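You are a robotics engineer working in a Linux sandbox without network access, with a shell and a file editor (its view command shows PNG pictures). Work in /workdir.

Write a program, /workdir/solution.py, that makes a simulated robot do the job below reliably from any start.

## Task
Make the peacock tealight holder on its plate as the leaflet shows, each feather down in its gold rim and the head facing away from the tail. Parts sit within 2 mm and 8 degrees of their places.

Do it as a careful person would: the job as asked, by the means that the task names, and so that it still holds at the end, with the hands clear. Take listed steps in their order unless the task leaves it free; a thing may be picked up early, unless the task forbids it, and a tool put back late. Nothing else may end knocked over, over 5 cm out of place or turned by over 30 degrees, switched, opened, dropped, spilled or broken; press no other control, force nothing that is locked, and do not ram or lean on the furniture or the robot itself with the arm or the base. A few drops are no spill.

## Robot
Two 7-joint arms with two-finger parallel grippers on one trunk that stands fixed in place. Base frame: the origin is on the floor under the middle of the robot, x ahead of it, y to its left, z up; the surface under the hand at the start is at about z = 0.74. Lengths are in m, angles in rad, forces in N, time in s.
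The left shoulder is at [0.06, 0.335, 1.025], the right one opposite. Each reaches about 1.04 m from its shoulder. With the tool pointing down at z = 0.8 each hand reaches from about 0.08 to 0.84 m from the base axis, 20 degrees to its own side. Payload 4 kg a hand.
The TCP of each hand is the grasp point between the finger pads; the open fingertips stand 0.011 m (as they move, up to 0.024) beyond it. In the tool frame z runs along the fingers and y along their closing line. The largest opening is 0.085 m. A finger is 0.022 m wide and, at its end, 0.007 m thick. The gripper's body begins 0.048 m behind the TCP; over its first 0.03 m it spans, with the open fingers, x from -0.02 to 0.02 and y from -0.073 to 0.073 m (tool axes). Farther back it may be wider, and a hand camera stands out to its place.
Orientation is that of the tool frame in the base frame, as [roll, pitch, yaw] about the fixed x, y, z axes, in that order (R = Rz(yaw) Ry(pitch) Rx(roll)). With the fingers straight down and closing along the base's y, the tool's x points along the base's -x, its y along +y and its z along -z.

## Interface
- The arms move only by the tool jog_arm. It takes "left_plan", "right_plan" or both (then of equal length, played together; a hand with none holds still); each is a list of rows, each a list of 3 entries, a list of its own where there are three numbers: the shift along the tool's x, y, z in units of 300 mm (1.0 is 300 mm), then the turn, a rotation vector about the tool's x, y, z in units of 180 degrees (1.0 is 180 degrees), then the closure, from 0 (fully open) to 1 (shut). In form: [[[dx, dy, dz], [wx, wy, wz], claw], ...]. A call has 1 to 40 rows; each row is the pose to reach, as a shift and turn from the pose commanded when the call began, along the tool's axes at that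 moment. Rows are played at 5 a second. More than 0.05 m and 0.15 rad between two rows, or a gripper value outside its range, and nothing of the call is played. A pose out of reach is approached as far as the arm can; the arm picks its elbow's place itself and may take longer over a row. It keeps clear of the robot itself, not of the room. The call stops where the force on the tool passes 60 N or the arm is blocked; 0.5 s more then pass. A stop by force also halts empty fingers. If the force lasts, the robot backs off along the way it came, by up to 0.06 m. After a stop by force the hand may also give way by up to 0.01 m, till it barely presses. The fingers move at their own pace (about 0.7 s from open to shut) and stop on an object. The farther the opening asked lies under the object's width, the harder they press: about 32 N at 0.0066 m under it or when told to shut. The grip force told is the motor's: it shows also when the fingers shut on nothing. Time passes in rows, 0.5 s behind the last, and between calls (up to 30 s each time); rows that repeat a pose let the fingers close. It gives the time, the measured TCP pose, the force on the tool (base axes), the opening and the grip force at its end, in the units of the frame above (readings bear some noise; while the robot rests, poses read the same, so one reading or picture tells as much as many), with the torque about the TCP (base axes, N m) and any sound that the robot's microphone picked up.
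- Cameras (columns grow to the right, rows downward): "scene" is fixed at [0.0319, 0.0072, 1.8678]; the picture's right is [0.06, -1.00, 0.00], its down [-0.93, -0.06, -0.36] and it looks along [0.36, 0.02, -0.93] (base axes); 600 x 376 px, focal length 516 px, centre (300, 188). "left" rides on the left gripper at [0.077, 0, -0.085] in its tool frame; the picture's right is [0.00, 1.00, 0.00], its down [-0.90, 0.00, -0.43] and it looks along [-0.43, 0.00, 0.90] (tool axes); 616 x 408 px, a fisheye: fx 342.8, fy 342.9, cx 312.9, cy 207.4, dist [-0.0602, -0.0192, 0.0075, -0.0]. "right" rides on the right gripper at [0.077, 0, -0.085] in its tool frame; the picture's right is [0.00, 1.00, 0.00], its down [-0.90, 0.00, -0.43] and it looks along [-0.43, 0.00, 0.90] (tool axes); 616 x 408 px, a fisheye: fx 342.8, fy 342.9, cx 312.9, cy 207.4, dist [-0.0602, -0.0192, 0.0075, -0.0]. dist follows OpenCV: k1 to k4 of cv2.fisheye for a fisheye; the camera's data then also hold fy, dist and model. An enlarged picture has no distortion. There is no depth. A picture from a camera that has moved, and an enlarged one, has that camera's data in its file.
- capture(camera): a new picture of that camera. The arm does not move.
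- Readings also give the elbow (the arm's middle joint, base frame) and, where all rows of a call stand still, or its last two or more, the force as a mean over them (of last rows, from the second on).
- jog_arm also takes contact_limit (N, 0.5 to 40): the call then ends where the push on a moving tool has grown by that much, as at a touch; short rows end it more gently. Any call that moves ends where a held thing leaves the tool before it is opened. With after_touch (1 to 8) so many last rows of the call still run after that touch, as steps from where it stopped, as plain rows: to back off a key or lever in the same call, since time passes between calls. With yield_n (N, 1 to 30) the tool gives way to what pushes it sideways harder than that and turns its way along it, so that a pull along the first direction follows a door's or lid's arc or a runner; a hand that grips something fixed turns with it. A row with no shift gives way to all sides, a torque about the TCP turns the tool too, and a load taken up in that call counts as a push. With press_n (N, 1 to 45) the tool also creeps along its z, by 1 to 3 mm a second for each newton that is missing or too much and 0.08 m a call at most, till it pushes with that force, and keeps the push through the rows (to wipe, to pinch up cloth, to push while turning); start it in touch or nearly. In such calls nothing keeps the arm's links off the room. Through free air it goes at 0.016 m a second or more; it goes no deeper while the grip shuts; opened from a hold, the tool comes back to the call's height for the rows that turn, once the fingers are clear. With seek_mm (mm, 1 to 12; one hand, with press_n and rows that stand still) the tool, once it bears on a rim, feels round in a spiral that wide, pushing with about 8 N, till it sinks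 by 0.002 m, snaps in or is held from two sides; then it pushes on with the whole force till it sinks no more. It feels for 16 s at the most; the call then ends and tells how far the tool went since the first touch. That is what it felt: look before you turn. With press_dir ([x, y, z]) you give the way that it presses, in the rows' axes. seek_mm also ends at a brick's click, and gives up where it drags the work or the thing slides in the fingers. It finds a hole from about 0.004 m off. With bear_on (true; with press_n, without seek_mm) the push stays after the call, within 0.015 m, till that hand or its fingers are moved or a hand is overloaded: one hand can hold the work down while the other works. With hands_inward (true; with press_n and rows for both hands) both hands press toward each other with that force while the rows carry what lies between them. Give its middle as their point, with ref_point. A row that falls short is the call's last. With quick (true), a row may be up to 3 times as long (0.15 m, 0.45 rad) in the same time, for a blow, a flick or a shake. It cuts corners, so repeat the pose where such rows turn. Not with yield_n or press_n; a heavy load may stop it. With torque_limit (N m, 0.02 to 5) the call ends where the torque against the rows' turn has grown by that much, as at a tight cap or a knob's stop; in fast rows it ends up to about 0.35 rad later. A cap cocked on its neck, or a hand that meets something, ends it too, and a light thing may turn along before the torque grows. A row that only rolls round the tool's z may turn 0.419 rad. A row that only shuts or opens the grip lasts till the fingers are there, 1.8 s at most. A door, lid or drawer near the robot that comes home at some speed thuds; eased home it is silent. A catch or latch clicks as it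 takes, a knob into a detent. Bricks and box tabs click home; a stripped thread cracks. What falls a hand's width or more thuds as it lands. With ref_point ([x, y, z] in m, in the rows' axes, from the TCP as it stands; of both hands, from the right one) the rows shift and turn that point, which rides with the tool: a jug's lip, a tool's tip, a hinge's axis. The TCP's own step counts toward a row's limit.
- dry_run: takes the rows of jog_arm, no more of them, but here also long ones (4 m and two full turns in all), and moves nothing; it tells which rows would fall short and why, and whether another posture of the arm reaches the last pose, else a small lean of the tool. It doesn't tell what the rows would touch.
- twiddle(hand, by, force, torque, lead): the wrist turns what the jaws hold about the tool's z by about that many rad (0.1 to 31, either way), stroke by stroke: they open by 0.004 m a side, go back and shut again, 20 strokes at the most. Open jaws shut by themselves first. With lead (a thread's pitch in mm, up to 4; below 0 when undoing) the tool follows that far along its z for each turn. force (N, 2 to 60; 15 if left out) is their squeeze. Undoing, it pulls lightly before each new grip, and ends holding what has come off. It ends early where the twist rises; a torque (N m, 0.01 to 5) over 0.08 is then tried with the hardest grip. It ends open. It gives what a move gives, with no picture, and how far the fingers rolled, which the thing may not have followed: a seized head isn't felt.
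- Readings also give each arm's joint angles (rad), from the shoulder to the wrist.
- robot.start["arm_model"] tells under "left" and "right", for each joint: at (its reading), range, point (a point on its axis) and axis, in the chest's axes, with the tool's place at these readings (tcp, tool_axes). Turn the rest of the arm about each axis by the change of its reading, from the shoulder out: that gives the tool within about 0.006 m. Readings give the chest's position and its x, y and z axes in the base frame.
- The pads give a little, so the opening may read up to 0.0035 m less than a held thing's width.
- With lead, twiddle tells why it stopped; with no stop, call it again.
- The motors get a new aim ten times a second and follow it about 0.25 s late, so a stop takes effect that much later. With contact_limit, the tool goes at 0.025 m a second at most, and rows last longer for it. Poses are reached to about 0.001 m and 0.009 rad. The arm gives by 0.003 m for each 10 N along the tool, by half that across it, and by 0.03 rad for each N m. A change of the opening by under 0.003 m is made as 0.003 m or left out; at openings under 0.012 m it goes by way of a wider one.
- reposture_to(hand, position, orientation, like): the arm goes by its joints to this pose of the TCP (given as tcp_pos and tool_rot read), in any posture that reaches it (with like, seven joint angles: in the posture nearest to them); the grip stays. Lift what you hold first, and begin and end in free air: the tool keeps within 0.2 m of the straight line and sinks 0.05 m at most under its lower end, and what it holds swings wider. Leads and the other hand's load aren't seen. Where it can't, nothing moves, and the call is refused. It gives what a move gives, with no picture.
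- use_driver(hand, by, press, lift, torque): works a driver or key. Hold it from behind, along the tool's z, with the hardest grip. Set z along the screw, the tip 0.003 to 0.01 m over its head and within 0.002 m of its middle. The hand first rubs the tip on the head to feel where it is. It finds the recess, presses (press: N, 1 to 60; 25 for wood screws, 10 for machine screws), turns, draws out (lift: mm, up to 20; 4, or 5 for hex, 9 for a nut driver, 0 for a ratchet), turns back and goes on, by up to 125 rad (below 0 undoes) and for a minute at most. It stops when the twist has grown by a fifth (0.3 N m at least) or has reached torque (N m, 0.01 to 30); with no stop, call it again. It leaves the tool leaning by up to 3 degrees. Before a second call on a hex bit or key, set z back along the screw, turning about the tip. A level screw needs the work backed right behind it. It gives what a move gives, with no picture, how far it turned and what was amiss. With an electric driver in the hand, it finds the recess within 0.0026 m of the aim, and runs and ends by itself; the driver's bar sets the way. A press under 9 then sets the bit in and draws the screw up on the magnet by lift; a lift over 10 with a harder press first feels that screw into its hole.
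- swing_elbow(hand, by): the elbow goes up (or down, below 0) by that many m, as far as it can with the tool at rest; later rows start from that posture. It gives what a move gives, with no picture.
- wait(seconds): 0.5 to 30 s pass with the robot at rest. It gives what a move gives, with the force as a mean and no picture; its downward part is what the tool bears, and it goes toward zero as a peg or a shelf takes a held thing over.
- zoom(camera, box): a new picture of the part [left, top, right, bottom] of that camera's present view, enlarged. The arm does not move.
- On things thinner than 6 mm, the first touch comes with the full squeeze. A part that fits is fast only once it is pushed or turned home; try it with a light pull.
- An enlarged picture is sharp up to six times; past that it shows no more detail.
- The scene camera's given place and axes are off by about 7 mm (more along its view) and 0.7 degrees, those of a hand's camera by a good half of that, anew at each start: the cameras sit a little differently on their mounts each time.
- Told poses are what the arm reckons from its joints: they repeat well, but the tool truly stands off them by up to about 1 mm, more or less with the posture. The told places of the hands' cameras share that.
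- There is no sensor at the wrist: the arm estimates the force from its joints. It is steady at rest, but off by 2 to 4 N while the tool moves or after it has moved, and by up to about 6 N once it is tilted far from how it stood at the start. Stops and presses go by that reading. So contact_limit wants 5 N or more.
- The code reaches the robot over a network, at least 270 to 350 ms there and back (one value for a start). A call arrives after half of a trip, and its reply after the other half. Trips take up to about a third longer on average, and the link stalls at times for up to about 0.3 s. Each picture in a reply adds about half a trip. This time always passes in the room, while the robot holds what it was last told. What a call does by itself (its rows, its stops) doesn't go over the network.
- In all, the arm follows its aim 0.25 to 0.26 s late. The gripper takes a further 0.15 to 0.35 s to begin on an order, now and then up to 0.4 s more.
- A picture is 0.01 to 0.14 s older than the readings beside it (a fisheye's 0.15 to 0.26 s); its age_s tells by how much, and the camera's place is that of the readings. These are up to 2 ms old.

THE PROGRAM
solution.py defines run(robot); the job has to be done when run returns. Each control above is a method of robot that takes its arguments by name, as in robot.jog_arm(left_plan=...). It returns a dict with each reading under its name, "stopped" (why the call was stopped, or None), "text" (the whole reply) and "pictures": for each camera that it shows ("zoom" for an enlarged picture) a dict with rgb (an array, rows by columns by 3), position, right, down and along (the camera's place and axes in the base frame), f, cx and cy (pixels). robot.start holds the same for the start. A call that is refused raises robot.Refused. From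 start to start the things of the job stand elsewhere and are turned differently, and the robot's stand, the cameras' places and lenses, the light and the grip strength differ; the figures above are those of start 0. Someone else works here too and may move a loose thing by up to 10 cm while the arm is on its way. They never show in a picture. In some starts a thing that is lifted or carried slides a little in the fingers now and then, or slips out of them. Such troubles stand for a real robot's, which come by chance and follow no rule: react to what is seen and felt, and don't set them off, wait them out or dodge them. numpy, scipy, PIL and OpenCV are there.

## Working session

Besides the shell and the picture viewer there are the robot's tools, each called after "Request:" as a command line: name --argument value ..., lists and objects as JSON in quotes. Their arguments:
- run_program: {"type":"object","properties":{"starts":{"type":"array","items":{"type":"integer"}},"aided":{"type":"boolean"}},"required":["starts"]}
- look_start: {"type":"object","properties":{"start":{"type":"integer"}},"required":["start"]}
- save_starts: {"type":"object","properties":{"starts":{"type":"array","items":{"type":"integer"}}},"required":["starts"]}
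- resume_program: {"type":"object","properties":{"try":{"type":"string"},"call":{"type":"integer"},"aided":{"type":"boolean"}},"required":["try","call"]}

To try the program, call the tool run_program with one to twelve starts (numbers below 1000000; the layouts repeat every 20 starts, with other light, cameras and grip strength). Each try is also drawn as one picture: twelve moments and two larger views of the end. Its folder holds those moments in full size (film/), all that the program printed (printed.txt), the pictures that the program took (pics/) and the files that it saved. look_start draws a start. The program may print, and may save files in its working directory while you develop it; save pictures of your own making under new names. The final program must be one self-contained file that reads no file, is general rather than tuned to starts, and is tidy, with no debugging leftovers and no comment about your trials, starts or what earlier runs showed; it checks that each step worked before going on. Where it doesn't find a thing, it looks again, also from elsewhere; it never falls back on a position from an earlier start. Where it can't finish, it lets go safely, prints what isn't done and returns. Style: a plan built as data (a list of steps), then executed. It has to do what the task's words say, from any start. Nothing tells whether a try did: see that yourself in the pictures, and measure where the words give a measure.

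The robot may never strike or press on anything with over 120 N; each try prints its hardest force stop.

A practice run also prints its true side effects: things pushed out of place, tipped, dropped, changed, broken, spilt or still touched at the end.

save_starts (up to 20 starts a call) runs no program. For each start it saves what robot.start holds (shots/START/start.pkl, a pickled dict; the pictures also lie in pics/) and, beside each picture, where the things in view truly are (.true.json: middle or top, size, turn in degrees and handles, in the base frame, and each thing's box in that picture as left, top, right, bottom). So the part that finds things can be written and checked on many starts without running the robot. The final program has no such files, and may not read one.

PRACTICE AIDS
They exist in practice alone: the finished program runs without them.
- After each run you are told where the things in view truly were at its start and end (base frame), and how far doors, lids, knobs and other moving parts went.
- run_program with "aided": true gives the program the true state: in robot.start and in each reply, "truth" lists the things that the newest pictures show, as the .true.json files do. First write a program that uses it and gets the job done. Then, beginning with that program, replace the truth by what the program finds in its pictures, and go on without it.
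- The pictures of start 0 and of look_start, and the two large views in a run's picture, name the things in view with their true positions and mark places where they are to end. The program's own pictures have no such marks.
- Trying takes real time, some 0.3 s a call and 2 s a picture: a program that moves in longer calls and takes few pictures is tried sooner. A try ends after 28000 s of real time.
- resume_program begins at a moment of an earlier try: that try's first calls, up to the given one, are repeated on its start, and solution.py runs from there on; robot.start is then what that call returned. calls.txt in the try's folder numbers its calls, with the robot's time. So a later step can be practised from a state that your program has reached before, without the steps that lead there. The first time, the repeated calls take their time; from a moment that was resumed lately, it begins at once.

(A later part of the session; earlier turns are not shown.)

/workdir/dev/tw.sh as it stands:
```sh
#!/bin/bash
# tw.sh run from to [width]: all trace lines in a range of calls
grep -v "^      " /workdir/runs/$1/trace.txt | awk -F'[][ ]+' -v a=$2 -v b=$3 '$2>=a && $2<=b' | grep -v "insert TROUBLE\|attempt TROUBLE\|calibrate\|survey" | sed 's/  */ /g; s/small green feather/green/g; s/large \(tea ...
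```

Request:
run_program --starts '[313,303,316,306]' --aided true

```text
start 313: the program ran to its end; ended at 2505 s after 1428 calls; force stops 0; side effects: none; picture: runs/046_start313/film.png
truly, at the start (base frame, m): peacock plate middle [0.463, -0.075, 0.772], turned -90.0 degrees; purple silk bangle middle [0.291, -0.199, 0.754], turned -72.0 degrees; gold silk bangle middle [0.318, -0.382, 0.756], turned 158.0 degrees; purple silk bangle middle [0.452, -0.417, 0.756], turned -49.0 degrees; candle cup middle [0.598, -0.432, 0.757], turned 85.0 degrees; tealight middle [0.573, -0.244, 0.759], turned -96.0 degrees; peacock head middle [0.544, -0.385, 0.791], turned 174.0 degrees; large teal feather middle [0.601, 0.175, 0.753], turned -178.0 degrees; large blue feather middle [0.54, 0.097, 0.757], turned -27.0 degrees; large teal feather middle [0.483, 0.288, 0.751], turned 79.0 degrees; large blue feather middle [0.456, 0.087, 0.757], turned -149.0 degrees; large teal feather middle [0.392, 0.323, 0.746], turned 163.0 degrees; large blue feather middle [0.533, 0.281, 0.753], turned -122.0 degrees; large teal feather middle [0.33, 0.096, 0.757], turned -103.0 degrees; small green feather middle [0.385, 0.155, 0.757], turned 48.0 degrees; small green feather middle [0.406, 0.101, 0.757], turned 23.0 degrees
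truly, at the end (base frame, m): peacock plate middle [0.462, -0.075, 0.772], turned -90.0 degrees; purple silk bangle middle [0.444, -0.075, 0.768], turned -71.0 degrees; gold silk bangle middle [0.444, -0.075, 0.778], turned 154.0 degrees; purple silk bangle middle [0.444, -0.075, 0.788], turned -50.0 degrees; candle cup middle [0.444, -0.074, 0.794], turned 84.0 degrees; tealight middle [0.444, -0.074, 0.806], turned -96.0 degrees; peacock head middle [0.379, -0.075, 0.803], turned -90.0 degrees; large teal feather middle [0.53, -0.026, 0.769], turned 30.0 degrees; large blue feather middle [0.493, -0.16, 0.769], turned -60.0 degrees; large teal feather middle [0.445, -0.173, 0.769], turned -91.0 degrees; large blue feather middle [0.494, 0.009, 0.769], turned 60.0 degrees; large teal feather middle [0.444, 0.023, 0.769], turned 89.0 degrees; large blue feather middle [0.542, -0.075, 0.769], turned -2.0 degrees; large teal feather middle [0.53, -0.124, 0.769], turned -30.0 degrees; small green feather middle [0.493, -0.037, 0.769], turned 39.0 degrees; small green feather middle [0.494, -0.113, 0.769], turned -38.0 degrees
large teal feather in outer rim 1: the large teal feather is no longer where it was
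peacock head in its socket: the peacock head has moved in the fingers
large teal feather in outer rim 7: the large teal feather slipped out of the fingers
large blue feather in outer rim 4: the large blue feather slipped out of the fingers
large blue feather in outer rim 4: the large blue feather slipped out of the fingers
The peacock tealight holder is finished.
calls 1428 sim 2505 cpu 135 real 1855

start 303: the program ran to its end; ended at 1134 s after 615 calls; force stops 0; side effects: none; picture: runs/046_start303/film.png
truly, at the start (base frame, m): peacock plate middle [0.513, -0.075, 0.772], turned -90.0 degrees; purple silk bangle middle [0.382, -0.299, 0.756], turned 29.0 degrees; gold silk bangle middle [0.374, -0.408, 0.756], turned 34.0 degrees; purple silk bangle middle [0.495, -0.365, 0.756], turned -90.0 degrees; candle cup middle [0.48, -0.282, 0.761], turned -123.0 degrees; tealight middle [0.652, -0.355, 0.755], turned -32.0 degrees; peacock head middle [0.546, -0.459, 0.78], turned 104.0 degrees; large teal feather middle [0.617, 0.123, 0.757], turned 0.0 degrees; large blue feather middle [0.553, 0.166, 0.757], turned -78.0 degrees; large teal feather middle [0.376, 0.3, 0.746], turned -51.0 degrees; large blue feather middle [0.376, -0.1, 0.757], turned 87.0 degrees; large teal feather middle [0.586, 0.311, 0.746], turned -13.0 degrees; large blue feather middle [0.505, 0.319, 0.746], turned 134.0 degrees; large teal feather middle [0.352, 0.146, 0.757], turned 48.0 degrees; small green feather middle [0.322, 0.019, 0.746], turned -102.0 degrees; small green feather middle [0.415, 0.169, 0.757], turned -107.0 degrees
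truly, at the end (base frame, m): peacock plate middle [0.512, -0.075, 0.772], turned -90.0 degrees; purple silk bangle middle [0.495, -0.075, 0.768], turned 28.0 degrees; gold silk bangle middle [0.496, -0.075, 0.778], turned 34.0 degrees; purple silk bangle middle [0.495, -0.075, 0.788], turned -89.0 degrees; candle cup middle [0.494, -0.075, 0.794], turned -123.0 degrees; tealight middle [0.495, -0.075, 0.806], turned -30.0 degrees; peacock head middle [0.429, -0.074, 0.803], turned -89.0 degrees; large teal feather middle [0.58, -0.124, 0.769], turned -30.0 degrees; large blue feather middle [0.593, -0.075, 0.769], turned 0.0 degrees; large teal feather middle [0.495, 0.024, 0.769], turned 90.0 degrees; large blue feather middle [0.544, -0.16, 0.769], turned -60.0 degrees; large teal feather middle [0.58, -0.026, 0.769], turned 30.0 degrees; large blue feather middle [0.544, 0.01, 0.769], turned 60.0 degrees; large teal feather middle [0.495, -0.173, 0.769], turned -89.0 degrees; small green feather middle [0.51, -0.014, 0.769], turned 77.0 degrees; small green feather middle [0.544, -0.112, 0.769], turned -38.0 degrees
The peacock tealight holder is finished.
calls 615 sim 1134 cpu 67 real 784

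start 316: the program ran to its end; ended at 1580 s after 811 calls; force stops 0; side effects: none; picture: runs/046_start316/film.png
truly, at the start (base frame, m): peacock plate middle [0.579, -0.177, 0.772], turned 94.0 degrees; purple silk bangle middle [0.396, -0.375, 0.756], turned 129.0 degrees; gold silk bangle middle [0.456, -0.494, 0.756], turned 49.0 degrees; purple silk bangle middle [0.577, -0.567, 0.745], turned 29.0 degrees; candle cup middle [0.545, -0.37, 0.761], turned -90.0 degrees; tealight middle [0.656, -0.407, 0.759], turned 25.0 degrees; peacock head middle [0.593, -0.471, 0.791], turned 107.0 degrees; large teal feather middle [0.644, 0.004, 0.757], turned -17.0 degrees; large blue feather middle [0.787, 0.058, 0.746], turned 56.0 degrees; large teal feather middle [0.592, 0.227, 0.746], turned 9.0 degrees; large blue feather middle [0.417, -0.089, 0.757], turned 7.0 degrees; large teal feather middle [0.639, 0.199, 0.746], turned 155.0 degrees; large blue feather middle [0.536, 0.127, 0.757], turned -153.0 degrees; large teal feather middle [0.462, 0.059, 0.757], turned -92.0 degrees; small green feather middle [0.415, -0.048, 0.757], turned -169.0 degrees; small green feather middle [0.419, -0.17, 0.757], turned 126.0 degrees
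truly, at the end (base frame, m): peacock plate middle [0.579, -0.177, 0.772], turned 94.0 degrees; purple silk bangle middle [0.597, -0.176, 0.768], turned -169.0 degrees; gold silk bangle middle [0.595, -0.176, 0.778], turned 95.0 degrees; purple silk bangle middle [0.596, -0.176, 0.788], turned 30.0 degrees; candle cup middle [0.597, -0.175, 0.794], turned -93.0 degrees; tealight middle [0.597, -0.175, 0.806], turned 24.0 degrees; peacock head middle [0.662, -0.171, 0.803], turned 95.0 degrees; large teal feather middle [0.515, -0.231, 0.769], turned -146.0 degrees; large blue feather middle [0.553, -0.264, 0.769], turned -116.0 degrees; large teal feather middle [0.603, -0.273, 0.769], turned -87.0 degrees; large blue feather middle [0.542, -0.095, 0.769], turned 124.0 degrees; large teal feather middle [0.509, -0.133, 0.769], turned 154.0 degrees; large blue feather middle [0.498, -0.182, 0.769], turned -176.0 degrees; large teal feather middle [0.59, -0.078, 0.769], turned 94.0 degrees; small green feather middle [0.578, -0.116, 0.769], turned 108.0 degrees; small green feather middle [0.545, -0.141, 0.769], turned 146.0 degrees
small green feather in inner rim 5: the small green feather slipped out of the fingers
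large teal feather in outer rim 1: the large teal feather is no longer where it was
large teal feather in outer rim 7: the large teal feather has moved in the fingers
The peacock tealight holder is finished.
calls 811 sim 1579 cpu 92 real 1065

start 306: the program ran to its end; ended at 1648 s after 911 calls; force stops 0; side effects: none; picture: runs/046_start306/film.png
truly, at the start (base frame, m): peacock plate middle [0.512, 0.025, 0.772], turned -90.0 degrees; purple silk bangle middle [0.343, -0.12, 0.754], turned -176.0 degrees; gold silk bangle middle [0.345, -0.29, 0.755], turned -27.0 degrees; purple silk bangle middle [0.48, -0.301, 0.756], turned -180.0 degrees; candle cup middle [0.492, -0.152, 0.761], turned 81.0 degrees; tealight middle [0.591, -0.143, 0.759], turned 84.0 degrees; peacock head middle [0.589, -0.24, 0.791], turned 6.0 degrees; large teal feather middle [0.747, 0.251, 0.746], turned 46.0 degrees; large blue feather middle [0.622, 0.21, 0.757], turned -50.0 degrees; large teal feather middle [0.403, 0.409, 0.746], turned 30.0 degrees; large blue feather middle [0.618, 0.374, 0.757], turned -117.0 degrees; large teal feather middle [0.494, 0.325, 0.757], turned -121.0 degrees; large blue feather middle [0.437, 0.281, 0.757], turned 41.0 degrees; large teal feather middle [0.437, 0.193, 0.757], turned 172.0 degrees; small green feather middle [0.628, 0.324, 0.757], turned 85.0 degrees; small green feather middle [0.534, 0.225, 0.757], turned 167.0 degrees
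truly, at the end (base frame, m): peacock plate middle [0.512, 0.025, 0.772], turned -90.0 degrees; purple silk bangle middle [0.494, 0.026, 0.768], turned -170.0 degrees; gold silk bangle middle [0.495, 0.025, 0.778], turned -26.0 degrees; purple silk bangle middle [0.495, 0.025, 0.788], turned 180.0 degrees; candle cup middle [0.495, 0.025, 0.794], turned 81.0 degrees; tealight middle [0.494, 0.026, 0.806], turned 83.0 degrees; peacock head middle [0.429, 0.026, 0.803], turned -90.0 degrees; large teal feather middle [0.58, 0.075, 0.769], turned 30.0 degrees; large blue feather middle [0.594, 0.025, 0.769], turned 0.0 degrees; large teal feather middle [0.495, 0.124, 0.769], turned 90.0 degrees; large blue feather middle [0.544, 0.11, 0.769], turned 60.0 degrees; large teal feather middle [0.58, -0.024, 0.769], turned -30.0 degrees; large blue feather middle [0.544, -0.06, 0.769], turned -60.0 degrees; large teal feather middle [0.495, -0.073, 0.769], turned -90.0 degrees; small green feather middle [0.544, 0.064, 0.769], turned 38.0 degrees; small green feather middle [0.544, -0.013, 0.769], turned -38.0 degrees
The peacock tealight holder is finished.
calls 911 sim 1647 cpu 100 real 1161
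```

```bash
cd /workdir/dev && grep -n "====\|TROUBLE\|STOPPED\|review" ../runs/046_start313/trace.txt | grep -v "insert TROUBLE\|attempt TROUBLE" | cut -c1-130
```

```text
42:[  71    220] attempt ==== small green feather in inner rim 1 False 
59:[  95    253] STOPPED jog_arm stopped in row 5 (right hand): the force on the tool changed by as much as was asked; the command
65:[ 102    262] STOPPED jog_arm stopped in row 6 (right hand): the force on the tool changed by as much as was asked; the command
77:[ 116    279] STOPPED jog_arm stopped in row 6 (right hand): the force on the tool changed by as much as was asked; the command
89:[ 130    296] STOPPED jog_arm stopped in row 6 (right hand): the force on the tool changed by as much as was asked; the command
91:[ 135    306] STOPPED jog_arm stopped in row 6 (right hand): the force on the tool changed by as much as was asked; the command
95:[ 142    314] attempt ==== small green feather in inner rim 1 False (3.2s)
108:[ 168    372] attempt ==== small green feather in inner rim 1 True 
122:[ 200    422] attempt ==== small green feather in inner rim 2 False (3.1s)
133:[ 219    450] STOPPED jog_arm stopped in row 6 (right hand): the force on the tool changed by as much as was asked; the comman
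148:[ 240    475] STOPPED jog_arm stopped in row 6 (right hand): the force on the tool changed by as much as was asked; the comman
154:[ 249    486] STOPPED jog_arm stopped in row 5 (right hand): the force on the tool changed by as much as was asked; the comman
156:[ 255    497] STOPPED jog_arm stopped in row 6 (right hand): the force on the tool changed by as much as was asked; the comman
160:[ 262    513] attempt ==== small green feather in inner rim 2 False 
173:[ 290    573] attempt ==== small green feather in inner rim 2 True 
186:[ 317    618] attempt ==== small green feather in inner rim 3 True 
199:[ 343    657] attempt ==== small green feather in inner rim 4 True 
214:[ 370    701] attempt ==== small green feather in inner rim 5 True 
217:[ 381    736] pick TROUBLE the large teal feather is no longer where it was
232:[ 415    799] attempt ==== large teal feather in outer rim 1 True (3.3s)
267:[ 474    891] attempt ==== large teal feather in outer rim 3 False (3.5s)
280:[ 501    945] attempt ==== large teal feather in outer rim 3 True 
285:[ 524    993] attempt ==== large teal feather in outer rim 5 False 
304:[ 557   1050] attempt ==== large teal feather in outer rim 5 True 
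321:[ 586   1100] attempt ==== large teal feather in outer rim 7 True 
340:[ 619   1147] attempt ==== large blue feather in outer rim 2 True (3.4s)
353:[ 645   1196] attempt ==== large blue feather in outer rim 4 True 
372:[ 676   1244] attempt ==== large blue feather in outer rim 6 True 
385:[ 703   1286] attempt ==== purple bangle number 1 on the post True (4.1s)
388:[ 718   1326] STOPPED jog_arm stopped in row 2 (left hand): the held thing left the tool; the commanded pose is now the measur
401:[ 736   1351] attempt ==== gold bangle number 2 on the post False (4.5s)
404:[ 744   1370] STOPPED jog_arm stopped in row 8 (left hand): the force on the tool changed by as much as was asked; the command
405:[ 746   1374] STOPPED jog_arm stopped in row 3 (left hand): the held thing left the tool; the commanded pose is now the measur
407:[ 746   1374] attempt ==== gold bangle number 2 on the post False 
410:[ 752   1382] attempt ==== gold bangle number 2 on the post True 
423:[ 782   1432] attempt ==== purple bangle number 3 on the post True (3.7s)
440:[ 812   1481] attempt ==== candle cup in the post True (3.4s)
453:[ 837   1519] attempt ==== tealight in the cup True 
465:[ 858   1557] STOPPED jog_arm stopped in row 8 (right hand): the force on the tool changed by as much as was asked; the comman
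473:[ 867   1569] STOPPED jog_arm stopped in row 8 (right hand): the force on the tool changed by as much as was asked; the comman
479:[ 874   1579] STOPPED jog_arm stopped in row 7 (right hand): the force on the tool changed by as much as was asked; the comman
485:[ 881   1588] STOPPED jog_arm stopped in row 7 (right hand): the force on the tool changed by as much as was asked; the comman
490:[ 893   1607] attempt ==== peacock head in its socket False (4.0s)
498:[ 913   1665] line_up TROUBLE the peacock head has moved in the fingers
516:[ 948   1724] attempt ==== peacock head in its socket False (3.9s)
519:[ 952   1736] attempt ==== peacock head in its socket True 
547:[1007   1814] review 15 (6.1s)
550:[1011   1820] attempt ==== small green feather in inner rim 4 True 
565:[1038   1875] attempt ==== large teal feather in outer rim 5 True 
568:[1042   1882] attempt ==== large blue feather in outer rim 2 True 
586:[1077   1946] review 16 (4.9s)
604:[1106   1990] attempt ==== large teal feather in outer rim 7 False 
609:[1118   2009] STOPPED jog_arm stopped in row 3 (right hand): the held thing left the tool; the commanded pose is now the measu
610:[1119   2010] pick TROUBLE the large teal feather slipped out of the fingers
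614:[1125   2019] attempt ==== large teal feather in outer rim 7 True 
630:[1153   2062] attempt ==== large blue feather in outer rim 4 True 
646:[1184   2111] review 16 (3.7s)
682:[1244   2189] attempt ==== large blue feather in outer rim 4 False 
686:[1258   2216] STOPPED jog_arm stopped in row 1 (right hand): the held thing left the tool; the commanded pose is now the measu
687:[1259   2218] pick TROUBLE the large blue feather slipped out of the fingers
702:[1289   2258] STOPPED jog_arm stopped in row 1 (right hand): the held thing left the tool; the commanded pose is now the measu
703:[1290   2260] line_up TROUBLE the large blue feather slipped out of the fingers
708:[1296   2267] attempt ==== large blue feather in outer rim 4 True 
723:[1324   2307] attempt ==== large blue feather in outer rim 6 False 
726:[1328   2312] attempt ==== large blue feather in outer rim 6 True 
755:[1386   2397] review 16 (5.4s)
770:[1411   2469] attempt ==== small green feather in inner rim 2 True (4.0s)
773:[1415   2478] attempt ==== large blue feather in outer rim 2 True 
779:[1426   2497] review 18 
```

```bash
cd /workdir/dev && grep "calibrate\|survey" ../runs/046_start313/trace.txt | cut -c1-220; ./tw.sh 046_start313 71 170 190
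```

```text
[  20     76] survey plate [444. -76. 763.   0.   0.   0.] mat [448.3 -70.8 751.   -0.   -0.    0.4] leaflet [ 653.6 -111.7  740.    -0.    -0.    10.5] grey [array([153., 144., 120.]), array([149., 139., 112.])]
[  27    106] calibrate [444.5 -75.5 763.3   0.    0.   -0.6] misfit 1.7 mount [ 3.  -2.2  9.3  5.9 -0.4 13.7] 
[  35    160] calibrate [444.9 -73.9 762.1   0.    0.   -0.1] misfit 1.5 mount [-2.4  0.2  2.7  7.1 -3.2 12.4] 
[1403   2456] survey plate [440.  -72.  762.7   0.    0.    0. ] mat [444.2 -73.4 750.7  -0.   -0.   -0.3] leaflet [ 649.  -118.9  739.7   -0.     0.     9.7] grey [array([153., 144., 120.]), array([149., 139., 112.])]
[ 71 220] tp True s0.72/592 d[ 0.5 -0.3 -0.6 -0. 0. -0. ] 
[ 71 220] inspect green in inner rim 1: False [ 2.2 0.7 0.5 3.5 -10. 2.3] 0.72 0.61 0.63 0.57 0.70 0.70 TRUE tealight [-126.9 -84.8 -3.7] yaw-199 tilt0 
[ 71 220] attempt ==== green in inner rim 1 False 
[ 75 225] tp True s0.68/601 d[ 0.1 0.3 -0.8 -0. 0. -0. ] 
[ 75 225] inspect green in inner rim 1: False [ 2.3 0.9 1.2 3.8 -10.5 2.5] 0.68 0.62 0.57 0.74 0.69 0.69 TRUE tealight [-127.2 -84.7 -3.7] yaw-199 tilt0 
[ 75 225] choose_grasp right seat w16 gap3.5 lean0 cost2.2 [ 3. 0. 29.7 180. 0. 0. ] tool [ 462.3 -139.7 793.7 -176.2 -10.5 105.9] 
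[ 82 236] ml s0.75 d[-0.1 0.5] yaw-4.4 mid [ 0.7 0.5 24.2] TRUE tealight [-125.9 91.3 6.2] yaw-196 tilt0 
[ 83 239] pick opening 14.8 F 29.9 load [ 3. 0.4 30.1 180. -0. 4.4] 
[ 85 241] ml s0.87 d[-0.1 -0.4] yaw4.5 mid [ 0.6 0.1 24.2] TRUE tealight [-136.5 74.7 61.4] yaw-204 tilt0 
[ 85 241] tp True s0.99/203 d[-0.5 0. -0. 0. 0. -0. ] 
[ 87 243] ml s0.67 d[-0. -0.] yaw0.5 mid [ 0.7 0.4 24.2] TRUE tealight [-129.8 85.8 40.1] yaw-199 tilt0 
[ 87 243] tp True s1.00/158 d[-0.2 0.1 -0. 0. 0. 0. ] 
[ 89 245] ml s0.75 d[ 0. -0.5] yaw7.0 mid [ 0.7 -0. 24.2] TRUE tealight [-136.7 76.6 39.2] yaw-203 tilt0 
[ 89 245] tp True s0.99/151 d[-0.1 -0.1 -0. 0. 0. 0. ] 
[ 91 247] ml s0.83 d[-0. -0.3] yaw5.4 mid [ 0.7 0.2 24.2] TRUE tealight [-126.2 89.9 40.7] yaw-197 tilt0 
[ 91 247] tp True s1.00/164 d[ 0.2 0. -0. 0. 0. 0. ] 
[ 93 249] ml s0.89 d[-0.1 -0.3] yaw4.2 mid [ 0.6 0.2 24.2] TRUE tealight [-128.5 88.3 40.5] yaw-198 tilt0 
[ 93 249] tp True s1.00/161 d[-0.1 -0. -0. 0. 0. 0. ] 
[ 94 250] line_up True off [ 0.6 0. 5.2 -0. 0.2 -0.1] aim-tcp [-0.3 -0.7 0.4] 
[ 95 253] STOPPED jog_arm stopped in row 5 (right hand): the force on the tool changed by as much as was asked; the commanded pose now lies on the row's line, as far along as the tool got
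[ 99 257] ml s0.86 d[-0.1 -0.4] yaw4.5 mid [ 0.6 0.1 24.2] TRUE tealight [-130.8 85. 61.9] yaw-200 tilt0 
[ 99 257] tp True s0.97/200 d[-0.2 0.2 -0. 0. 0. 0. ] 
[ 101 260] ml s0.75 d[-0. -0.4] yaw4.5 mid [ 0.7 0.1 24.2] TRUE tealight [-130.5 85.3 40.2] yaw-200 tilt0 
[ 101 260] tp True s1.00/157 d[ 0.2 -0.2 -0. 0. 0. -0. ] 
[ 101 260] line_up True off [-0.2 0.3 6. 0. 0.2 0.3] aim-tcp [0.3 0.2 0.1] 
[ 102 262] STOPPED jog_arm stopped in row 6 (right hand): the force on the tool changed by as much as was asked; the commanded pose now lies on the row's line, as far along as the tool got
[ 106 267] ml s0.86 d[-0.1 -0.4] yaw4.6 mid [ 0.6 0.1 24.2] TRUE tealight [-130.7 85.6 61.9] yaw-200 tilt0 
[ 106 267] tp True s0.97/203 d[-0.2 0.1 -0. 0. 0. 0. ] 
[ 108 269] ml s0.85 d[-0. -0.2] yaw4.9 mid [ 0.7 0.3 24.2] TRUE tealight [-130. 85.8 40.8] yaw-199 tilt0 
[ 108 269] tp True s0.99/159 d[ 0.5 -0.4 -0. 0. 0. -0. ] 
[ 110 271] ml s0.77 d[-0. -0.3] yaw4.8 mid [ 0.7 0.1 24.2] TRUE tealight [-128.3 87.5 38.4] yaw-199 tilt0 
[ 110 271] tp True s0.99/159 d[-0.4 0.3 -0. 0. 0. -0. ] 
[ 112 273] ml s0.69 d[-0. 0.4] yaw-3.9 mid [ 0.7 0.9 24.2] TRUE tealight [-130.9 85.7 39.9] yaw-199 tilt0 
[ 112 273] tp True s1.00/155 d[-0.1 0.3 -0. 0. 0. -0. ] 
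[ 114 275] ml s0.79 d[ 0.1 -0.5] yaw6.5 mid [ 0.8 -0. 24.2] TRUE tealight [-141.5 65.6 40.2] yaw-208 tilt0 
[ 114 275] tp True s0.97/153 d[ 0.1 -0.5 -0. 0. 0. 0.1] 
[ 115 277] line_up True off [0. 0.3 6.7 0.1 0.2 0.1] aim-tcp [ 0.3 0.2 -0.3] 
[ 116 279] STOPPED jog_arm stopped in row 6 (right hand): the force on the tool changed by as much as was asked; the commanded pose now lies on the row's line, as far along as the tool got
[ 120 283] ml s0.87 d[-0.1 -0.4] yaw5.1 mid [ 0.6 0.1 24.2] TRUE tealight [-127.4 89.9 62.3] yaw-197 tilt0 
[ 120 283] tp True s0.96/210 d[-0.1 0.4 -0. 0. 0. -0. ] 
[ 122 286] ml s0.71 d[0.1 0.1] yaw-0.8 mid [ 0.8 0.6 24.2] TRUE tealight [-128.6 87.8 40. ] yaw-198 tilt0 
[ 122 286] tp True s0.99/160 d[ 0.3 -0.3 -0. 0. 0. -0. ] 
[ 124 288] ml s0.83 d[ 0. -0.4] yaw5.8 mid [ 0.7 0. 24.2] TRUE tealight [-138.3 73.4 39.1] yaw-205 tilt0 
[ 124 288] tp True s0.97/152 d[-0.5 0.1 -0. 0. 0. 0. ] 
[ 126 290] ml s0.83 d[-0. -0.3] yaw5.3 mid [ 0.7 0.2 24.2] TRUE tealight [-128.3 87.9 40.7] yaw-198 tilt0 
[ 126 290] tp True s0.96/162 d[-0. 0.3 -0. 0. 0. -0. ] 
[ 128 292] ml s0.71 d[-0. 0.4] yaw-4.2 mid [ 0.7 0.9 24.2] TRUE tealight [-130.2 87. 38.5] yaw-199 tilt0 
[ 128 292] tp True s1.00/155 d[ 0.5 -0.2 -0. 0. 0. -0. ] 
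[ 129 294] line_up True off [-0.3 0.3 6.3 0. 0.3 -0.1] aim-tcp [0.3 0.1 0.1] 
[ 130 296] STOPPED jog_arm stopped in row 6 (right hand): the force on the tool changed by as much as was asked; the commanded pose now lies on the row's line, as far along as the tool got
[ 132 299] insert False off [-0. -0.2 23. 0. 0.3 -0.1] 
[ 135 306] STOPPED jog_arm stopped in row 6 (right hand): the force on the tool changed by as much as was asked; the commanded pose now lies on the row's line, as far along as the tool got
[ 138 310] lay_down green [ 460.8 -265.9 754. 0. 0.3 103.4] s0.80 n2 
[ 141 314] tp True s1.00/710 d[ 4.3 0.9 0. -0. -0. -0.6] 
[ 141 314] refind_plate [444.3 -75.1 762.7 -0. -0. -0.6] 
[ 142 314] attempt ==== green in inner rim 1 False (3.2s)
[ 148 338] ex right green [ 461. -268.5 750.7 0. 0. 115.1] s0.63 n1 mid [ 459.5 -265.2 755. ] TRUE tealight [ 573. -244. 759.] yaw-96 tilt0 
[ 148 338] choose_grasp right seat w16 gap3.5 lean0 cost-1.8 [ 0. 0. 28.7 180. 0. 180. ] tool [ 461. -268.5 779.5 180. -0. -64.9] 
[ 155 353] ml s0.90 d[0. 0.2] yaw1.5 mid [-3.6 0.2 23.1] TRUE tealight [ 27.2 -111.1 21.4] yaw-32 tilt0 
[ 156 355] pick opening 14.8 F 28.4 load [ 0.1 -0.1 29. 180. 0. 178.5] 
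[ 158 357] ml s0.68 d[0. 0.1] yaw-0.2 mid [-3.6 0.3 23.1] TRUE tealight [126.7 -89. 59.2] yaw-18 tilt0 
[ 158 357] tp True s0.98/234 d[ 0.5 -0.8 -0. 0. 0. 0. ] 
[ 160 360] ml s0.79 d[0. 0.1] yaw-0.6 mid [-3.6 0.3 23.1] TRUE tealight [125.3 -88.4 40. ] yaw-18 tilt0 
[ 160 360] tp True s0.98/177 d[ 0.2 0.2 -0. 0. 0. 0. ] 
[ 160 360] line_up True off [-0.2 0.4 6.6 -0.1 0.3 -0.4] aim-tcp [ 0.3 -0.3 0. ] 
[ 161 362] insert True off [-0.4 -0.5 0.4 -0.1 0.3 -0.4] 
[ 168 372] tp True s0.68/535 d[ 0.5 -0.3 -0.7 -0. 0. -0.1] 
[ 168 372] inspect green in inner rim 1: True [ 0.6 0.5 0.8 2.6 -3.6 2.4] 0.68 0.68 0.73 0.75 0.70 0.73 TRUE tealight [-127. -85. -3.7] yaw-199 tilt0 
[ 168 372] attempt ==== green in inner rim 1 True 
```

```bash
cd /workdir/dev && ./tw.sh 046_start313 838 1160 200
```

```text
[ 842 1526] ex right peacock head [ 542.5 -389.4 750.7 -0. 0. 72.6] s0.50 n1 mid [ 543.5 -386.4 792.4] TRUE peacock head [ 544. -385. 791.] yaw174 tilt0 
[ 842 1526] choose_grasp right seat w22 gap9.0 lean0 cost-2.7 [ 0.6 0. 44. 180. 0. 0. ] tool [ 542.7 -388.8 794.8 180. 0. 72.6] 
[ 849 1542] ml s0.87 d[0.1 0.4] yaw-0.1 mid [2.6 0.4 3.3] TRUE peacock head [ 3.8 -1.1 2.5] yaw103 tilt1 
[ 850 1545] pick opening 16.7 F 21.0 load [ 0.5 0.4 43.8 -180. 0. 0.1] 
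[ 853 1550] ml s0.95 d[-0. 0.1] yaw-0.1 mid [2.5 0.6 3.3] TRUE peacock head [2.2 0.2 3.5] yaw-257 tilt1 
[ 853 1550] tp True s1.00/53 d[ 0.3 0.5 -0. 0. -0. 0. ] 
[ 855 1553] ml s0.88 d[0. 0.1] yaw-0.1 mid [2.6 0.6 3.3] TRUE peacock head [2.5 0.4 2.6] yaw-257 tilt1 
[ 855 1553] tp True s0.90/30 d[ 0.1 0.1 -0. 0. -0. 0. ] 
[ 857 1554] ml s0.90 d[-0. 0.1] yaw-0.1 mid [2.6 0.6 3.3] TRUE peacock head [2.5 0.2 3. ] yaw-257 tilt1 
[ 857 1554] tp True s1.00/30 d[ 0.1 -0.3 0. 0. 0. 0. ] 
[ 857 1554] line_up True off [-0. 0.1 14.5 -0. -0.2 0.2] aim-tcp [0.2 0.2 0. ] 
[ 858 1557] STOPPED jog_arm stopped in row 8 (right hand): the force on the tool changed by as much as was asked; the commanded pose now lies on the row's line, as far along as the tool got
[ 862 1562] ml s0.95 d[-0. 0.1] yaw-0.0 mid [2.5 0.6 3.3] TRUE peacock head [2.4 0.7 3.4] yaw-257 tilt1 
[ 862 1562] tp True s0.96/52 d[-0.3 -0.2 -0. 0. 0. -0. ] 
[ 864 1564] ml s0.93 d[-0. 0.1] yaw-0.0 mid [2.6 0.6 3.3] TRUE peacock head [2.5 0.7 2.4] yaw-256 tilt0 
[ 864 1564] tp True s0.96/26 d[ 0.1 0.3 -0. 0. -0. 0. ] 
[ 866 1566] ml s0.88 d[-0. 0.1] yaw-0.1 mid [2.6 0.5 3.3] TRUE peacock head [ 2.6 -0.1 3.7] yaw-256 tilt1 
[ 866 1566] tp True s1.00/27 d[ 0.5 -0. 0. 0. 0. 0. ] 
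[ 866 1566] line_up True off [ 0.1 -0.1 14.1 0. -0.2 -0.3] aim-tcp [0. 0.1 0.2] 
[ 867 1569] STOPPED jog_arm stopped in row 8 (right hand): the force on the tool changed by as much as was asked; the commanded pose now lies on the row's line, as far along as the tool got
[ 871 1574] ml s0.92 d[-0. 0.1] yaw-0.0 mid [2.5 0.6 3.3] TRUE peacock head [ 2.1 -0.6 2.6] yaw-256 tilt1 
[ 871 1574] tp True s0.94/54 d[-0.6 0.2 -0. 0. -0. -0. ] 
[ 873 1576] ml s0.88 d[-0. 0.1] yaw-0.1 mid [2.6 0.5 3.3] TRUE peacock head [2.2 0. 3.2] yaw-256 tilt1 
[ 873 1576] tp True s1.00/27 d[ 0.5 -0. 0. 0. 0. 0. ] 
[ 873 1576] line_up True off [ 0. 0.2 14.7 -0. 0.2 0.2] aim-tcp [ 0.1 -0. -0.4] 
[ 874 1579] STOPPED jog_arm stopped in row 7 (right hand): the force on the tool changed by as much as was asked; the commanded pose now lies on the row's line, as far along as the tool got
[ 878 1583] ml s0.95 d[-0. 0.1] yaw-0.0 mid [2.6 0.5 3.3] TRUE peacock head [3. 0.1 3. ] yaw-256 tilt1 
[ 878 1583] tp True s0.96/53 d[-0.1 -0.1 -0. -0. 0. -0. ] 
[ 880 1586] ml s0.95 d[-0. 0.1] yaw-0.0 mid [2.5 0.5 3.3] TRUE peacock head [2.2 0. 2.7] yaw-256 tilt1 
[ 880 1586] tp True s0.93/30 d[-0.1 0. -0. 0. -0. 0. ] 
[ 880 1586] line_up True off [ 0. 0.1 14.2 0. 0.1 -0.3] aim-tcp [0.7 0.3 0.4] 
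[ 881 1588] STOPPED jog_arm stopped in row 7 (right hand): the force on the tool changed by as much as was asked; the commanded pose now lies on the row's line, as far along as the tool got
[ 883 1592] insert False off [-0.9 0. 31.8 0. 0.2 -0.3] 
[ 889 1604] lay_down peacock head [ 388.3 -290.6 751.2 -0. -0. 149.5] s0.80 n2 
[ 892 1607] tp True s0.91/378 d[ 4.6 1.1 0. 0. -0. -0.5] 
[ 892 1607] refind_plate [444.6 -74.9 762.7 0. -0. -0.5] 
[ 893 1607] attempt ==== peacock head in its socket False (4.0s)
[ 899 1632] ex right peacock head [ 387.8 -290.6 750.7 -0. 0. 158.3] s0.48 n1 mid [ 384.9 -289.5 793. ] TRUE peacock head [ 385. -289. 791.] yaw-106 tilt0 
[ 899 1632] choose_grasp right seat w22 gap9.0 lean0 cost-2.7 [ 0.6 0. 44. 180. 0. 180. ] tool [ 387.3 -290.4 794.8 -180. -0. -21.7] 
[ 906 1654] ml s0.60 d[ 0.4 -0.7] yaw0.2 mid [-1.9 -0.7 3.4] TRUE peacock head [-1.9 -0.6 2.4] yaw-86 tilt1 
[ 907 1656] pick opening 17.1 F 21.1 load [ 0.8 0. 43.9 180. 0. 180. ] 
[ 910 1660] ml s0.61 d[0.6 0.2] yaw-0.0 mid [-1.6 0.2 3.4] TRUE peacock head [-1.2 -0.8 2.6] yaw-86 tilt1 
[ 910 1660] tp True s1.00/59 d[-0.1 -1.4 -0. -0. -0. -0.1] 
[ 912 1662] ml s0.40 d[ 0.8 -0.2] yaw0.1 mid [-1.5 -0.2 3.4] TRUE peacock head [-1.2 0.1 2.9] yaw-86 tilt1 
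[ 913 1665] line_up TROUBLE the peacock head has moved in the fingers
[ 919 1677] lay_down peacock head [ 388.6 -290.2 750.7 -0. -0.1 179.4] s0.80 n2 
[ 925 1683] ex right peacock head [ 389. -289.6 750.7 0. -0. -176.1] s0.54 n1 mid [ 385.9 -289.8 793.1] TRUE peacock head [ 386. -289. 791.] yaw-87 tilt0 
[ 925 1683] choose_grasp right seat w22 gap9.0 lean0 cost-2.7 [ 0.6 0. 44. 180. 0. 180. ] tool [ 388.4 -289.6 794.8 180. 0. 3.9] 
[ 932 1700] ml s0.73 d[-0.6 0.1] yaw-0.0 mid [-2.9 0.1 3.9] TRUE peacock head [-2.2 -1. 3. ] yaw-90 tilt1 
[ 933 1702] pick opening 17.1 F 22.9 load [ 0.2 -0.1 44.4 180. 0. -180. ] 
[ 936 1706] ml s0.78 d[-0. -0.1] yaw-0.0 mid [-2.9 0.1 3.9] TRUE peacock head [-2.8 -0.5 3.4] yaw-90 tilt0 
[ 936 1706] tp True s1.00/57 d[ 0.1 0. -0. -0. -0. 0. ] 
[ 938 1708] ml s0.73 d[0.1 0. ] yaw-0.1 mid [-2.8 0.2 3.9] TRUE peacock head [-2.1 -0.4 3.2] yaw-90 tilt0 
[ 938 1708] tp True s1.00/34 d[ 0.1 0.1 -0. -0. -0. 0.1] 
[ 940 1710] ml s0.80 d[0.1 0. ] yaw-0.1 mid [-2.8 0.2 3.9] TRUE peacock head [-2.6 -0.4 3.3] yaw-90 tilt0 
[ 940 1710] tp True s1.00/34 d[-0.2 -0. -0. -0. -0. 0.1] 
[ 940 1710] line_up True off [ 0.5 -0.1 14.2 0. 0.1 0.2] aim-tcp [ 0.2 0. -0.3] 
[ 941 1714] insert True off [ 0.2 -0.4 -0. 0.1 -0. 0.2] 
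[ 948 1724] tp True s0.85/75 d[-0.4 -0.7 -0.8 0. -0. -0.1] 
[ 948 1724] inspect peacock head in its socket: False NONE 0.34 0.30 0.46 0.38 0.32 0.29 TRUE peacock head [ 3.1 -2.2 40.3] yaw-269 tilt0 
[ 948 1724] attempt ==== peacock head in its socket False (3.9s)
[ 952 1736] tp True s0.83/135 d[ 1. 0.7 -0.9 0. 0. -0.3] 
[ 952 1736] inspect peacock head in its socket: True [ 0.5 0.3 0. -0. -0. -0.1] 0.36 0.40 0.55 0.47 0.34 0.39 TRUE peacock head [ 4.1 -1.2 40.3] yaw-269 tilt0 
[ 952 1736] attempt ==== peacock head in its socket True 
[ 955 1742] tp True s0.86/353 d[ 4.7 1.1 0. 0. -0. -0.5] 
[ 955 1742] refind_plate [444.7 -74.9 762.7 0. -0. -0.5] 
[ 959 1747] tp True s0.68/589 d[ 0.4 -0. 1.2 -0. -0. 0. ] 
[ 963 1753] tp True s0.77/337 d[ 0.1 -0.1 0.5 -0. 0. -0. ] 
[ 963 1753] inspect green in inner rim 1: True [-0.1 -0.1 -1.1 0.2 0.7 -0.1] 0.77 0.56 0.65 0.65 0.70 0.70 TRUE large teal f [-29.4 22.1 6.3] yaw-194 tilt0 
[ 967 1758] tp True s0.68/384 d[ 0.6 0.3 -0.6 -0. 0. 0. ] 
[ 967 1758] inspect green in inner rim 2: True [ 1.5 0.9 1.3 -0.7 -0.1 -0.5] 0.68 0.65 0.72 0.77 0.77 0.70 TRUE small green [ 5.1 -0.9 6.3] yaw-180 tilt0 
[ 971 1763] tp True s0.69/486 d[-0.9 0.3 -0.4 -0. -0. -0. ] 
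[ 971 1763] inspect green in inner rim 3: True [ 1.2 0.8 0.7 1.7 -3.8 -0.9] 0.69 0.47 0.65 0.66 0.73 0.68 TRUE large blue f [-32. -1.3 6.3] yaw-179 tilt0 
[ 975 1768] tp True s0.64/467 d[-0.4 -0. -1. -0. -0. -0. ] 
[ 975 1768] inspect green in inner rim 4: False [ 2.1 -0.3 0.7 0.1 -1.3 -0.1] 0.64 0.70 0.64 0.68 0.84 0.67 TRUE small green [ 4.2 -1.1 6.3] yaw182 tilt0 
[ 979 1774] tp True s0.66/349 d[-0. -0.4 -0.7 -0. -0. 0. ] 
[ 979 1774] inspect green in inner rim 5: True [ 0.4 -0.8 0.3 -0.1 -0.6 -0.4] 0.66 0.62 0.76 0.77 0.79 0.67 TRUE small green [16.3 37.2 6.3] yaw143 tilt0 
[ 983 1780] tp True s0.64/162 d[ 1. -0.7 -1.1 0. 0. 0. ] 
[ 983 1780] inspect teal in outer rim 1: True [-0.1 0.3 0.5 0.4 0.3 -1.2] 0.64 0.70 0.73 0.73 0.73 0.77 TRUE large teal f [ 6.6 -1.3 6.3] yaw-181 tilt0 
[ 987 1786] tp True s0.66/340 d[ 0.5 1.9 -0.3 -0. 0. -0. ] 
[ 987 1786] inspect teal in outer rim 3: True [ 0.1 0.7 1. 0.9 -3.5 0.8] 0.66 0.59 0.57 0.56 0.66 0.61 TRUE large teal f [6.1 0.7 6.3] yaw-179 tilt0 
[ 991 1792] tp True s0.66/388 d[-1.3 -0.4 -0.7 -0. 0. -0. ] 
[ 991 1792] inspect teal in outer rim 5: False [ 2. 0. 0.2 0.3 -1.1 -0.3] 0.66 0.71 0.76 0.75 0.80 0.80 TRUE large teal f [ 7. -0.3 6.3] yaw181 tilt0 
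[ 995 1797] tp True s0.69/239 d[-0.6 -1. -0.7 -0. -0. 0. ] 
[ 995 1797] inspect teal in outer rim 7: True [ 0.2 -0.6 0.1 -0. 0.3 -0.2] 0.69 0.68 0.78 0.79 0.75 0.65 TRUE large teal f [5. 0.1 6.3] yaw180 tilt0 
[ 999 1803] tp True s0.62/260 d[ 1.9 0.4 -0.2 -0. 0. -0.1] 
[ 999 1803] inspect blue in outer rim 2: False [ 1.2 1.5 0.7 4.5 -7. 2.6] 0.62 0.49 0.72 0.72 0.65 0.66 TRUE large blue f [6.1 0.2 6.3] yaw-178 tilt0 
[1003 1809] tp True s0.59/493 d[-0.8 0.6 -0.4 -0. 0. 0. ] 
[1003 1809] inspect blue in outer rim 4: True [ 0.9 0.1 -0.1 -0.4 0.9 0.8] 0.59 0.72 0.65 0.67 0.71 0.71 TRUE large blue f [ 6.2 -0.9 6.3] yaw-180 tilt0 
[1007 1814] tp True s0.60/423 d[-0.9 -0.6 -1. -0. -0. 0. ] 
[1007 1814] inspect blue in outer rim 6: True [ 1.4 -0.8 0.4 -0.1 1.2 0.8] 0.60 0.63 0.74 0.73 0.74 0.71 TRUE large blue f [ 5.9 -0.1 6.3] yaw180 tilt0 
[1007 1814] review 15 (6.1s)
[1011 1820] tp True s0.65/421 d[-0.2 0.3 -0.2 -0. -0. -0.4] 
[1011 1820] inspect green in inner rim 4: True [ 1.7 -0.5 0. 0. -1.1 0.4] 0.65 0.61 0.69 0.69 0.82 0.82 TRUE small green [ 3.9 -1.1 6.3] yaw182 tilt0 
[1011 1820] attempt ==== green in inner rim 4 True 
[1015 1825] tp True s0.69/289 d[ 0.6 0.4 -0.5 -0. -0. 0.4] 
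[1015 1825] inspect teal in outer rim 5: False [ 2.2 0.1 -0.5 1. -1.7 -0.8] 0.69 0.54 0.67 0.67 0.76 0.70 TRUE large teal f [ 7.1 -0.2 6.3] yaw180 tilt0 
[1015 1825] choose_grasp right seat w24 gap3.5 lean0 cost1.9 [ 0. 0. 30.4 180. 0. 0. ] tool [ 534. -22.9 792.7 -179. -1.7 -151.3] 
[1022 1836] ml s0.93 d[0.1 0.5] yaw-1.8 mid [ 6.1 0.5 24.8] TRUE large teal f [ 5.8 0.7 24.6] yaw179 tilt0 
[1023 1838] pick opening 22.0 F 39.7 load [ -0.4 0.4 30.7 -180. -0. 1.8] 
[1023 1838] route right 4 legs 
[1028 1859] ml s1.00 d[0. 0.] yaw-0.2 mid [ 6.1 0.6 24.8] TRUE large teal f [ 5.2 0.8 24.3] yaw179 tilt2 
[1028 1859] tp True s1.00/167 d[-0.7 -0.7 -0. -0. 0. 0. ] 
[1030 1861] ml s1.00 d[0. 0.] yaw-0.3 mid [ 6.1 0.6 24.8] TRUE large teal f [ 5.7 0.7 24.3] yaw179 tilt2 
[1030 1861] tp True s0.97/119 d[ 0.4 0. -0. -0. 0. 0. ] 
[1030 1861] line_up True off [ 0.3 0.2 5.9 -0.1 -0. -0.4] aim-tcp [0.3 0.4 0.2] 
[1031 1864] insert True off [-0.2 0.2 0.7 -0.1 -0.1 -0.4] 
[1038 1875] tp True s0.66/299 d[-0.6 0.8 -0.3 0. 0. -0. ] 
[1038 1875] inspect teal in outer rim 5: True [ 0.1 0.6 0.8 0.6 -3.5 0.6] 0.66 0.56 0.53 0.52 0.70 0.72 TRUE large teal f [5. 0. 6.3] yaw180 tilt0 
[1038 1875] attempt ==== teal in outer rim 5 True 
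[1042 1882] tp True s0.64/224 d[ 1.6 -0.4 -0.3 0. -0. -0. ] 
[1042 1882] inspect blue in outer rim 2: True [-1.3 1. -0.5 -0. -0.1 0.4] 0.64 0.43 0.69 0.66 0.82 0.74 TRUE large blue f [ 5.4 -0.1 6.3] yaw-179 tilt0 
[1042 1882] attempt ==== blue in outer rim 2 True 
[1045 1899] tp True s0.84/350 d[ 4.7 1.1 0. 0. -0. -0.5] 
[1045 1899] refind_plate [444.7 -74.9 762.7 0. -0. -0.5] 
[1049 1904] tp True s0.64/614 d[ 0.6 0. 0.9 -0. -0. 0. ] 
[1053 1910] tp True s0.67/359 d[ 0.2 -0.1 -0.7 -0. 0. -0. ] 
[1053 1910] inspect green in inner rim 1: True [ 0. 0.9 0.2 0.1 0.6 -0.3] 0.67 0.60 0.67 0.64 0.73 0.72 TRUE large teal f [-29.4 22.5 6.3] yaw-195 tilt0 
[1057 1916] tp True s0.68/365 d[-1.1 0. -0.9 -0. -0. -0. ] 
[1057 1916] inspect green in inner rim 5: True [ 0.2 -0.7 -0.7 0.6 0.1 0.3] 0.68 0.60 0.72 0.73 0.80 0.64 TRUE small green [16.1 37.2 6.3] yaw144 tilt0 
[1061 1922] tp True s0.71/171 d[ 0.9 -0.7 -1. -0. 0. 0. ] 
[1061 1922] inspect teal in outer rim 1: True [-0.2 0.2 0.4 0.3 0.1 -1. ] 0.71 0.68 0.67 0.67 0.74 0.75 TRUE large teal f [ 6.7 -1.4 6.3] yaw-181 tilt0 
[1065 1929] tp True s0.68/314 d[-0. 1.5 -0.4 -0. -0. -0. ] 
[1065 1929] inspect teal in outer rim 3: True [ 0.8 1.1 1.1 -0.4 -0.5 -0.2] 0.68 0.67 0.64 0.60 0.74 0.71 TRUE large teal f [5.8 0. 6.3] yaw-179 tilt0 
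[1069 1935] tp True s0.68/218 d[-1.2 -0.8 -0.5 -0. -0. 0.1] 
[1069 1935] inspect teal in outer rim 7: False [-0.8 -0.9 0.4 -4.9 5.6 1.3] 0.68 0.57 0.63 0.66 0.63 0.64 TRUE large teal f [5.1 0.1 6.3] yaw180 tilt0 
[1073 1940] tp True s0.66/330 d[ 1. 1.1 -0.1 -0. -0. -0.1] 
[1073 1940] inspect blue in outer rim 4: False [ 1.4 0.1 0.4 1. -7.8 2.3] 0.66 0.72 0.77 0.72 0.73 0.74 TRUE large blue f [ 6.2 -0.7 6.3] yaw-179 tilt0 
[1077 1946] tp True s0.68/402 d[-1.1 -1. -0.7 -0. -0. -0. ] 
[1077 1946] inspect blue in outer rim 6: True [ 1. -0.3 -0.1 0. 0.7 0.5] 0.68 0.66 0.73 0.74 0.77 0.78 TRUE large blue f [ 5.6 -0. 6.3] yaw181 tilt0 
[1077 1946] review 16 (4.9s)
[1081 1951] tp True s0.75/184 d[-0. -0.2 -0.3 -0. -0. 0. ] 
[1081 1951] inspect teal in outer rim 7: False [-1.4 0.6 -1.6 3.9 5.7 3.9] 0.75 0.54 0.70 0.70 0.67 0.66 TRUE large teal f [5. 0.1 6.3] yaw180 tilt0 
[1081 1951] choose_grasp right seat w24 gap3.5 lean0 cost7.8 [ -5.7 2. 30.4 180. 0. 161. ] tool [445.2 33. 792.1 178.2 -6.7 74.3] 
[1088 1967] ml s0.65 d[ 1.2 -1.2] yaw-1.6 mid [-9.9 0.6 25. ] TRUE large teal f [-8.5 1.9 22.8] yaw20 tilt0 
[1089 1969] pick opening 21.7 F 39.4 load [ -3.9 2.3 30.9 180. -0. 162.6] 
[1092 1972] ml s0.95 d[-0.5 0.6] yaw-1.8 mid [-10.4 1.3 25. ] TRUE large teal f [-8.6 2.4 22.2] yaw20 tilt7 
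[1092 1972] tp True s0.97/73 d[-0.7 -0.4 -0. -0. 0. 0.1] 
[1094 1974] ml s0.90 d[-0.4 0.6] yaw-1.8 mid [-10.3 1.3 25. ] TRUE large teal f [-8.9 2.5 23. ] yaw21 tilt7 
[1094 1974] tp True s0.85/27 d[ 0.3 -0. -0. -0. 0. 0. ] 
[1096 1976] ml s0.93 d[-0.4 0.7] yaw-2.0 mid [-10.3 1.3 25. ] TRUE large teal f [-9. 2.1 23. ] yaw21 tilt7 
[1096 1976] tp True s0.96/26 d[-0.2 0. -0. -0. 0. -0. ] 
[1098 1978] ml s0.87 d[-0.4 0.7] yaw-2.1 mid [-10.3 1.3 25. ] TRUE large teal f [-8.8 1.8 22.1] yaw21 tilt7 
[1098 1978] tp True s0.84/25 d[ 0.1 -0.1 -0. -0. 0. -0. ] 
[1098 1978] line_up True off [ 0.2 -0.1 5.5 0.5 -0.1 -0.2] aim-tcp [0.2 0. 0.4] 
[1099 1980] insert True off [-0.4 0.1 0.1 0.5 -0.1 -0.2] 
[1106 1990] tp True s0.72/179 d[ 0.3 -0.8 -0.3 0. 0. -0.1] 
[1106 1990] inspect teal in outer rim 7: False [-1.6 0.6 1.1 5.6 5.8 2.3] 0.72 0.70 0.77 0.77 0.78 0.77 TRUE large teal f [3.8 0.2 6.3] yaw184 tilt0 
[1106 1990] attempt ==== teal in outer rim 7 False 
[1110 1995] tp True s0.77/201 d[-0.4 0.2 -0.3 0. 0. -0. ] 
[1110 1995] inspect teal in outer rim 7: False [-1.5 0.7 1.2 6.1 5.7 2.5] 0.77 0.74 0.83 0.84 0.76 0.78 TRUE large teal f [4. 0.5 6.3] yaw184 tilt0 
[1110 1995] choose_grasp right seat w24 gap3.5 lean0 cost2.2 [ 0. 0. 30.4 180. 0. 180. ] tool [442.2 26.4 794.1 173.9 -5.7 91.9] 
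[1117 2007] ml s0.76 d[-1. -0.2] yaw1.7 mid [-6.6 -0.2 25.4] TRUE large teal f [-5.7 -0. 25.5] yaw-1 tilt1 
[1118 2009] STOPPED jog_arm stopped in row 3 (right hand): the held thing left the tool; the commanded pose is now the measured one
[1119 2010] pick TROUBLE the teal slipped out of the fingers
[1125 2019] tp True s0.61/184 d[ 1.1 0.4 -0.6 0. 0. -0.2] 
[1125 2019] inspect teal in outer rim 7: True [-1.2 -0.7 0.1 1. -0.1 -1. ] 0.61 0.64 0.75 0.75 0.76 0.70 TRUE large teal f [ 4.4 -1. 6.3] yaw180 tilt0 
[1125 2019] attempt ==== teal in outer rim 7 True 
[1129 2026] tp True s0.57/401 d[-0. 2.1 -0.6 0. 0. 0. ] 
[1129 2026] inspect blue in outer rim 4: False [-1.6 -0.7 0.5 -7.1 3.6 0.5] 0.57 0.64 0.65 0.75 0.67 0.69 TRUE large blue f [ 4.7 -0.8 6.3] yaw-179 tilt0 
[1129 2026] choose_grasp right seat w24 gap3.5 lean0 cost3.5 [ 0. 0. 30.4 180. 0. 180. ] tool [ 548.3 -78. 793.4 -172.9 -3.6 -0.3] 
[1136 2040] ml s0.70 d[-0.2 0.6] yaw-2.9 mid [-6.4 0.6 24.6] TRUE large blue f [-6.2 -1. 24.3] yaw2 tilt1 
[1137 2043] pick opening 22.0 F 40.1 load [ -0.6 -0.9 30.5 180. -0. -177.1] 
[1141 2046] ml s0.95 d[-0.4 0. ] yaw1.0 mid [-6.7 0.6 24.6] TRUE large blue f [-7. -0.2 24.1] yaw1 tilt9 
[1141 2046] tp True s1.00/66 d[ 0.5 -0.9 -0. 0. 0. 0. ] 
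[1143 2049] ml s0.79 d[-0.2 -0.1] yaw2.8 mid [-6.5 0.5 24.6] TRUE large blue f [-6.7 -1.1 23.6] yaw1 tilt9 
[1143 2049] tp True s0.95/43 d[-0.1 -0. -0. 0. 0. 0. ] 
[1145 2051] ml s0.81 d[-0.2 -0. ] yaw3.0 mid [-6.5 0.6 24.6] TRUE large blue f [-6.7 -0.6 23.8] yaw1 tilt9 
[1145 2051] tp True s0.91/45 d[ 0.1 0.1 -0. 0. 0. 0.1] 
[1145 2051] line_up True off [ 0.3 -0.2 5.6 -0. -0.1 -0.2] aim-tcp [ 0.1 -0.3 -0.2] 
[1146 2053] insert True off [ 0.1 -0.1 1.4 -0. -0.1 -0.2] 
[1153 2062] tp True s0.68/357 d[-0.6 -0.4 -0.2 0. -0. -0.2] 
[1153 2062] inspect blue in outer rim 4: True [ 0.1 0.1 -0.4 0.1 -0.5 1.6] 0.68 0.81 0.77 0.79 0.76 0.74 TRUE large blue f [ 5.5 -1. 6.3] yaw-178 tilt0 
[1153 2062] attempt ==== blue in outer rim 4 True 
[1156 2073] tp True s0.94/354 d[ 1.1 1.3 0. 0. -0. -0.8] 
[1156 2073] refind_plate [445.1 -74.7 762.7 0. -0. -0.8] 
[1160 2079] tp True s0.93/637 d[ 0.1 -0.3 0.7 -0. -0. 0. ] 
```

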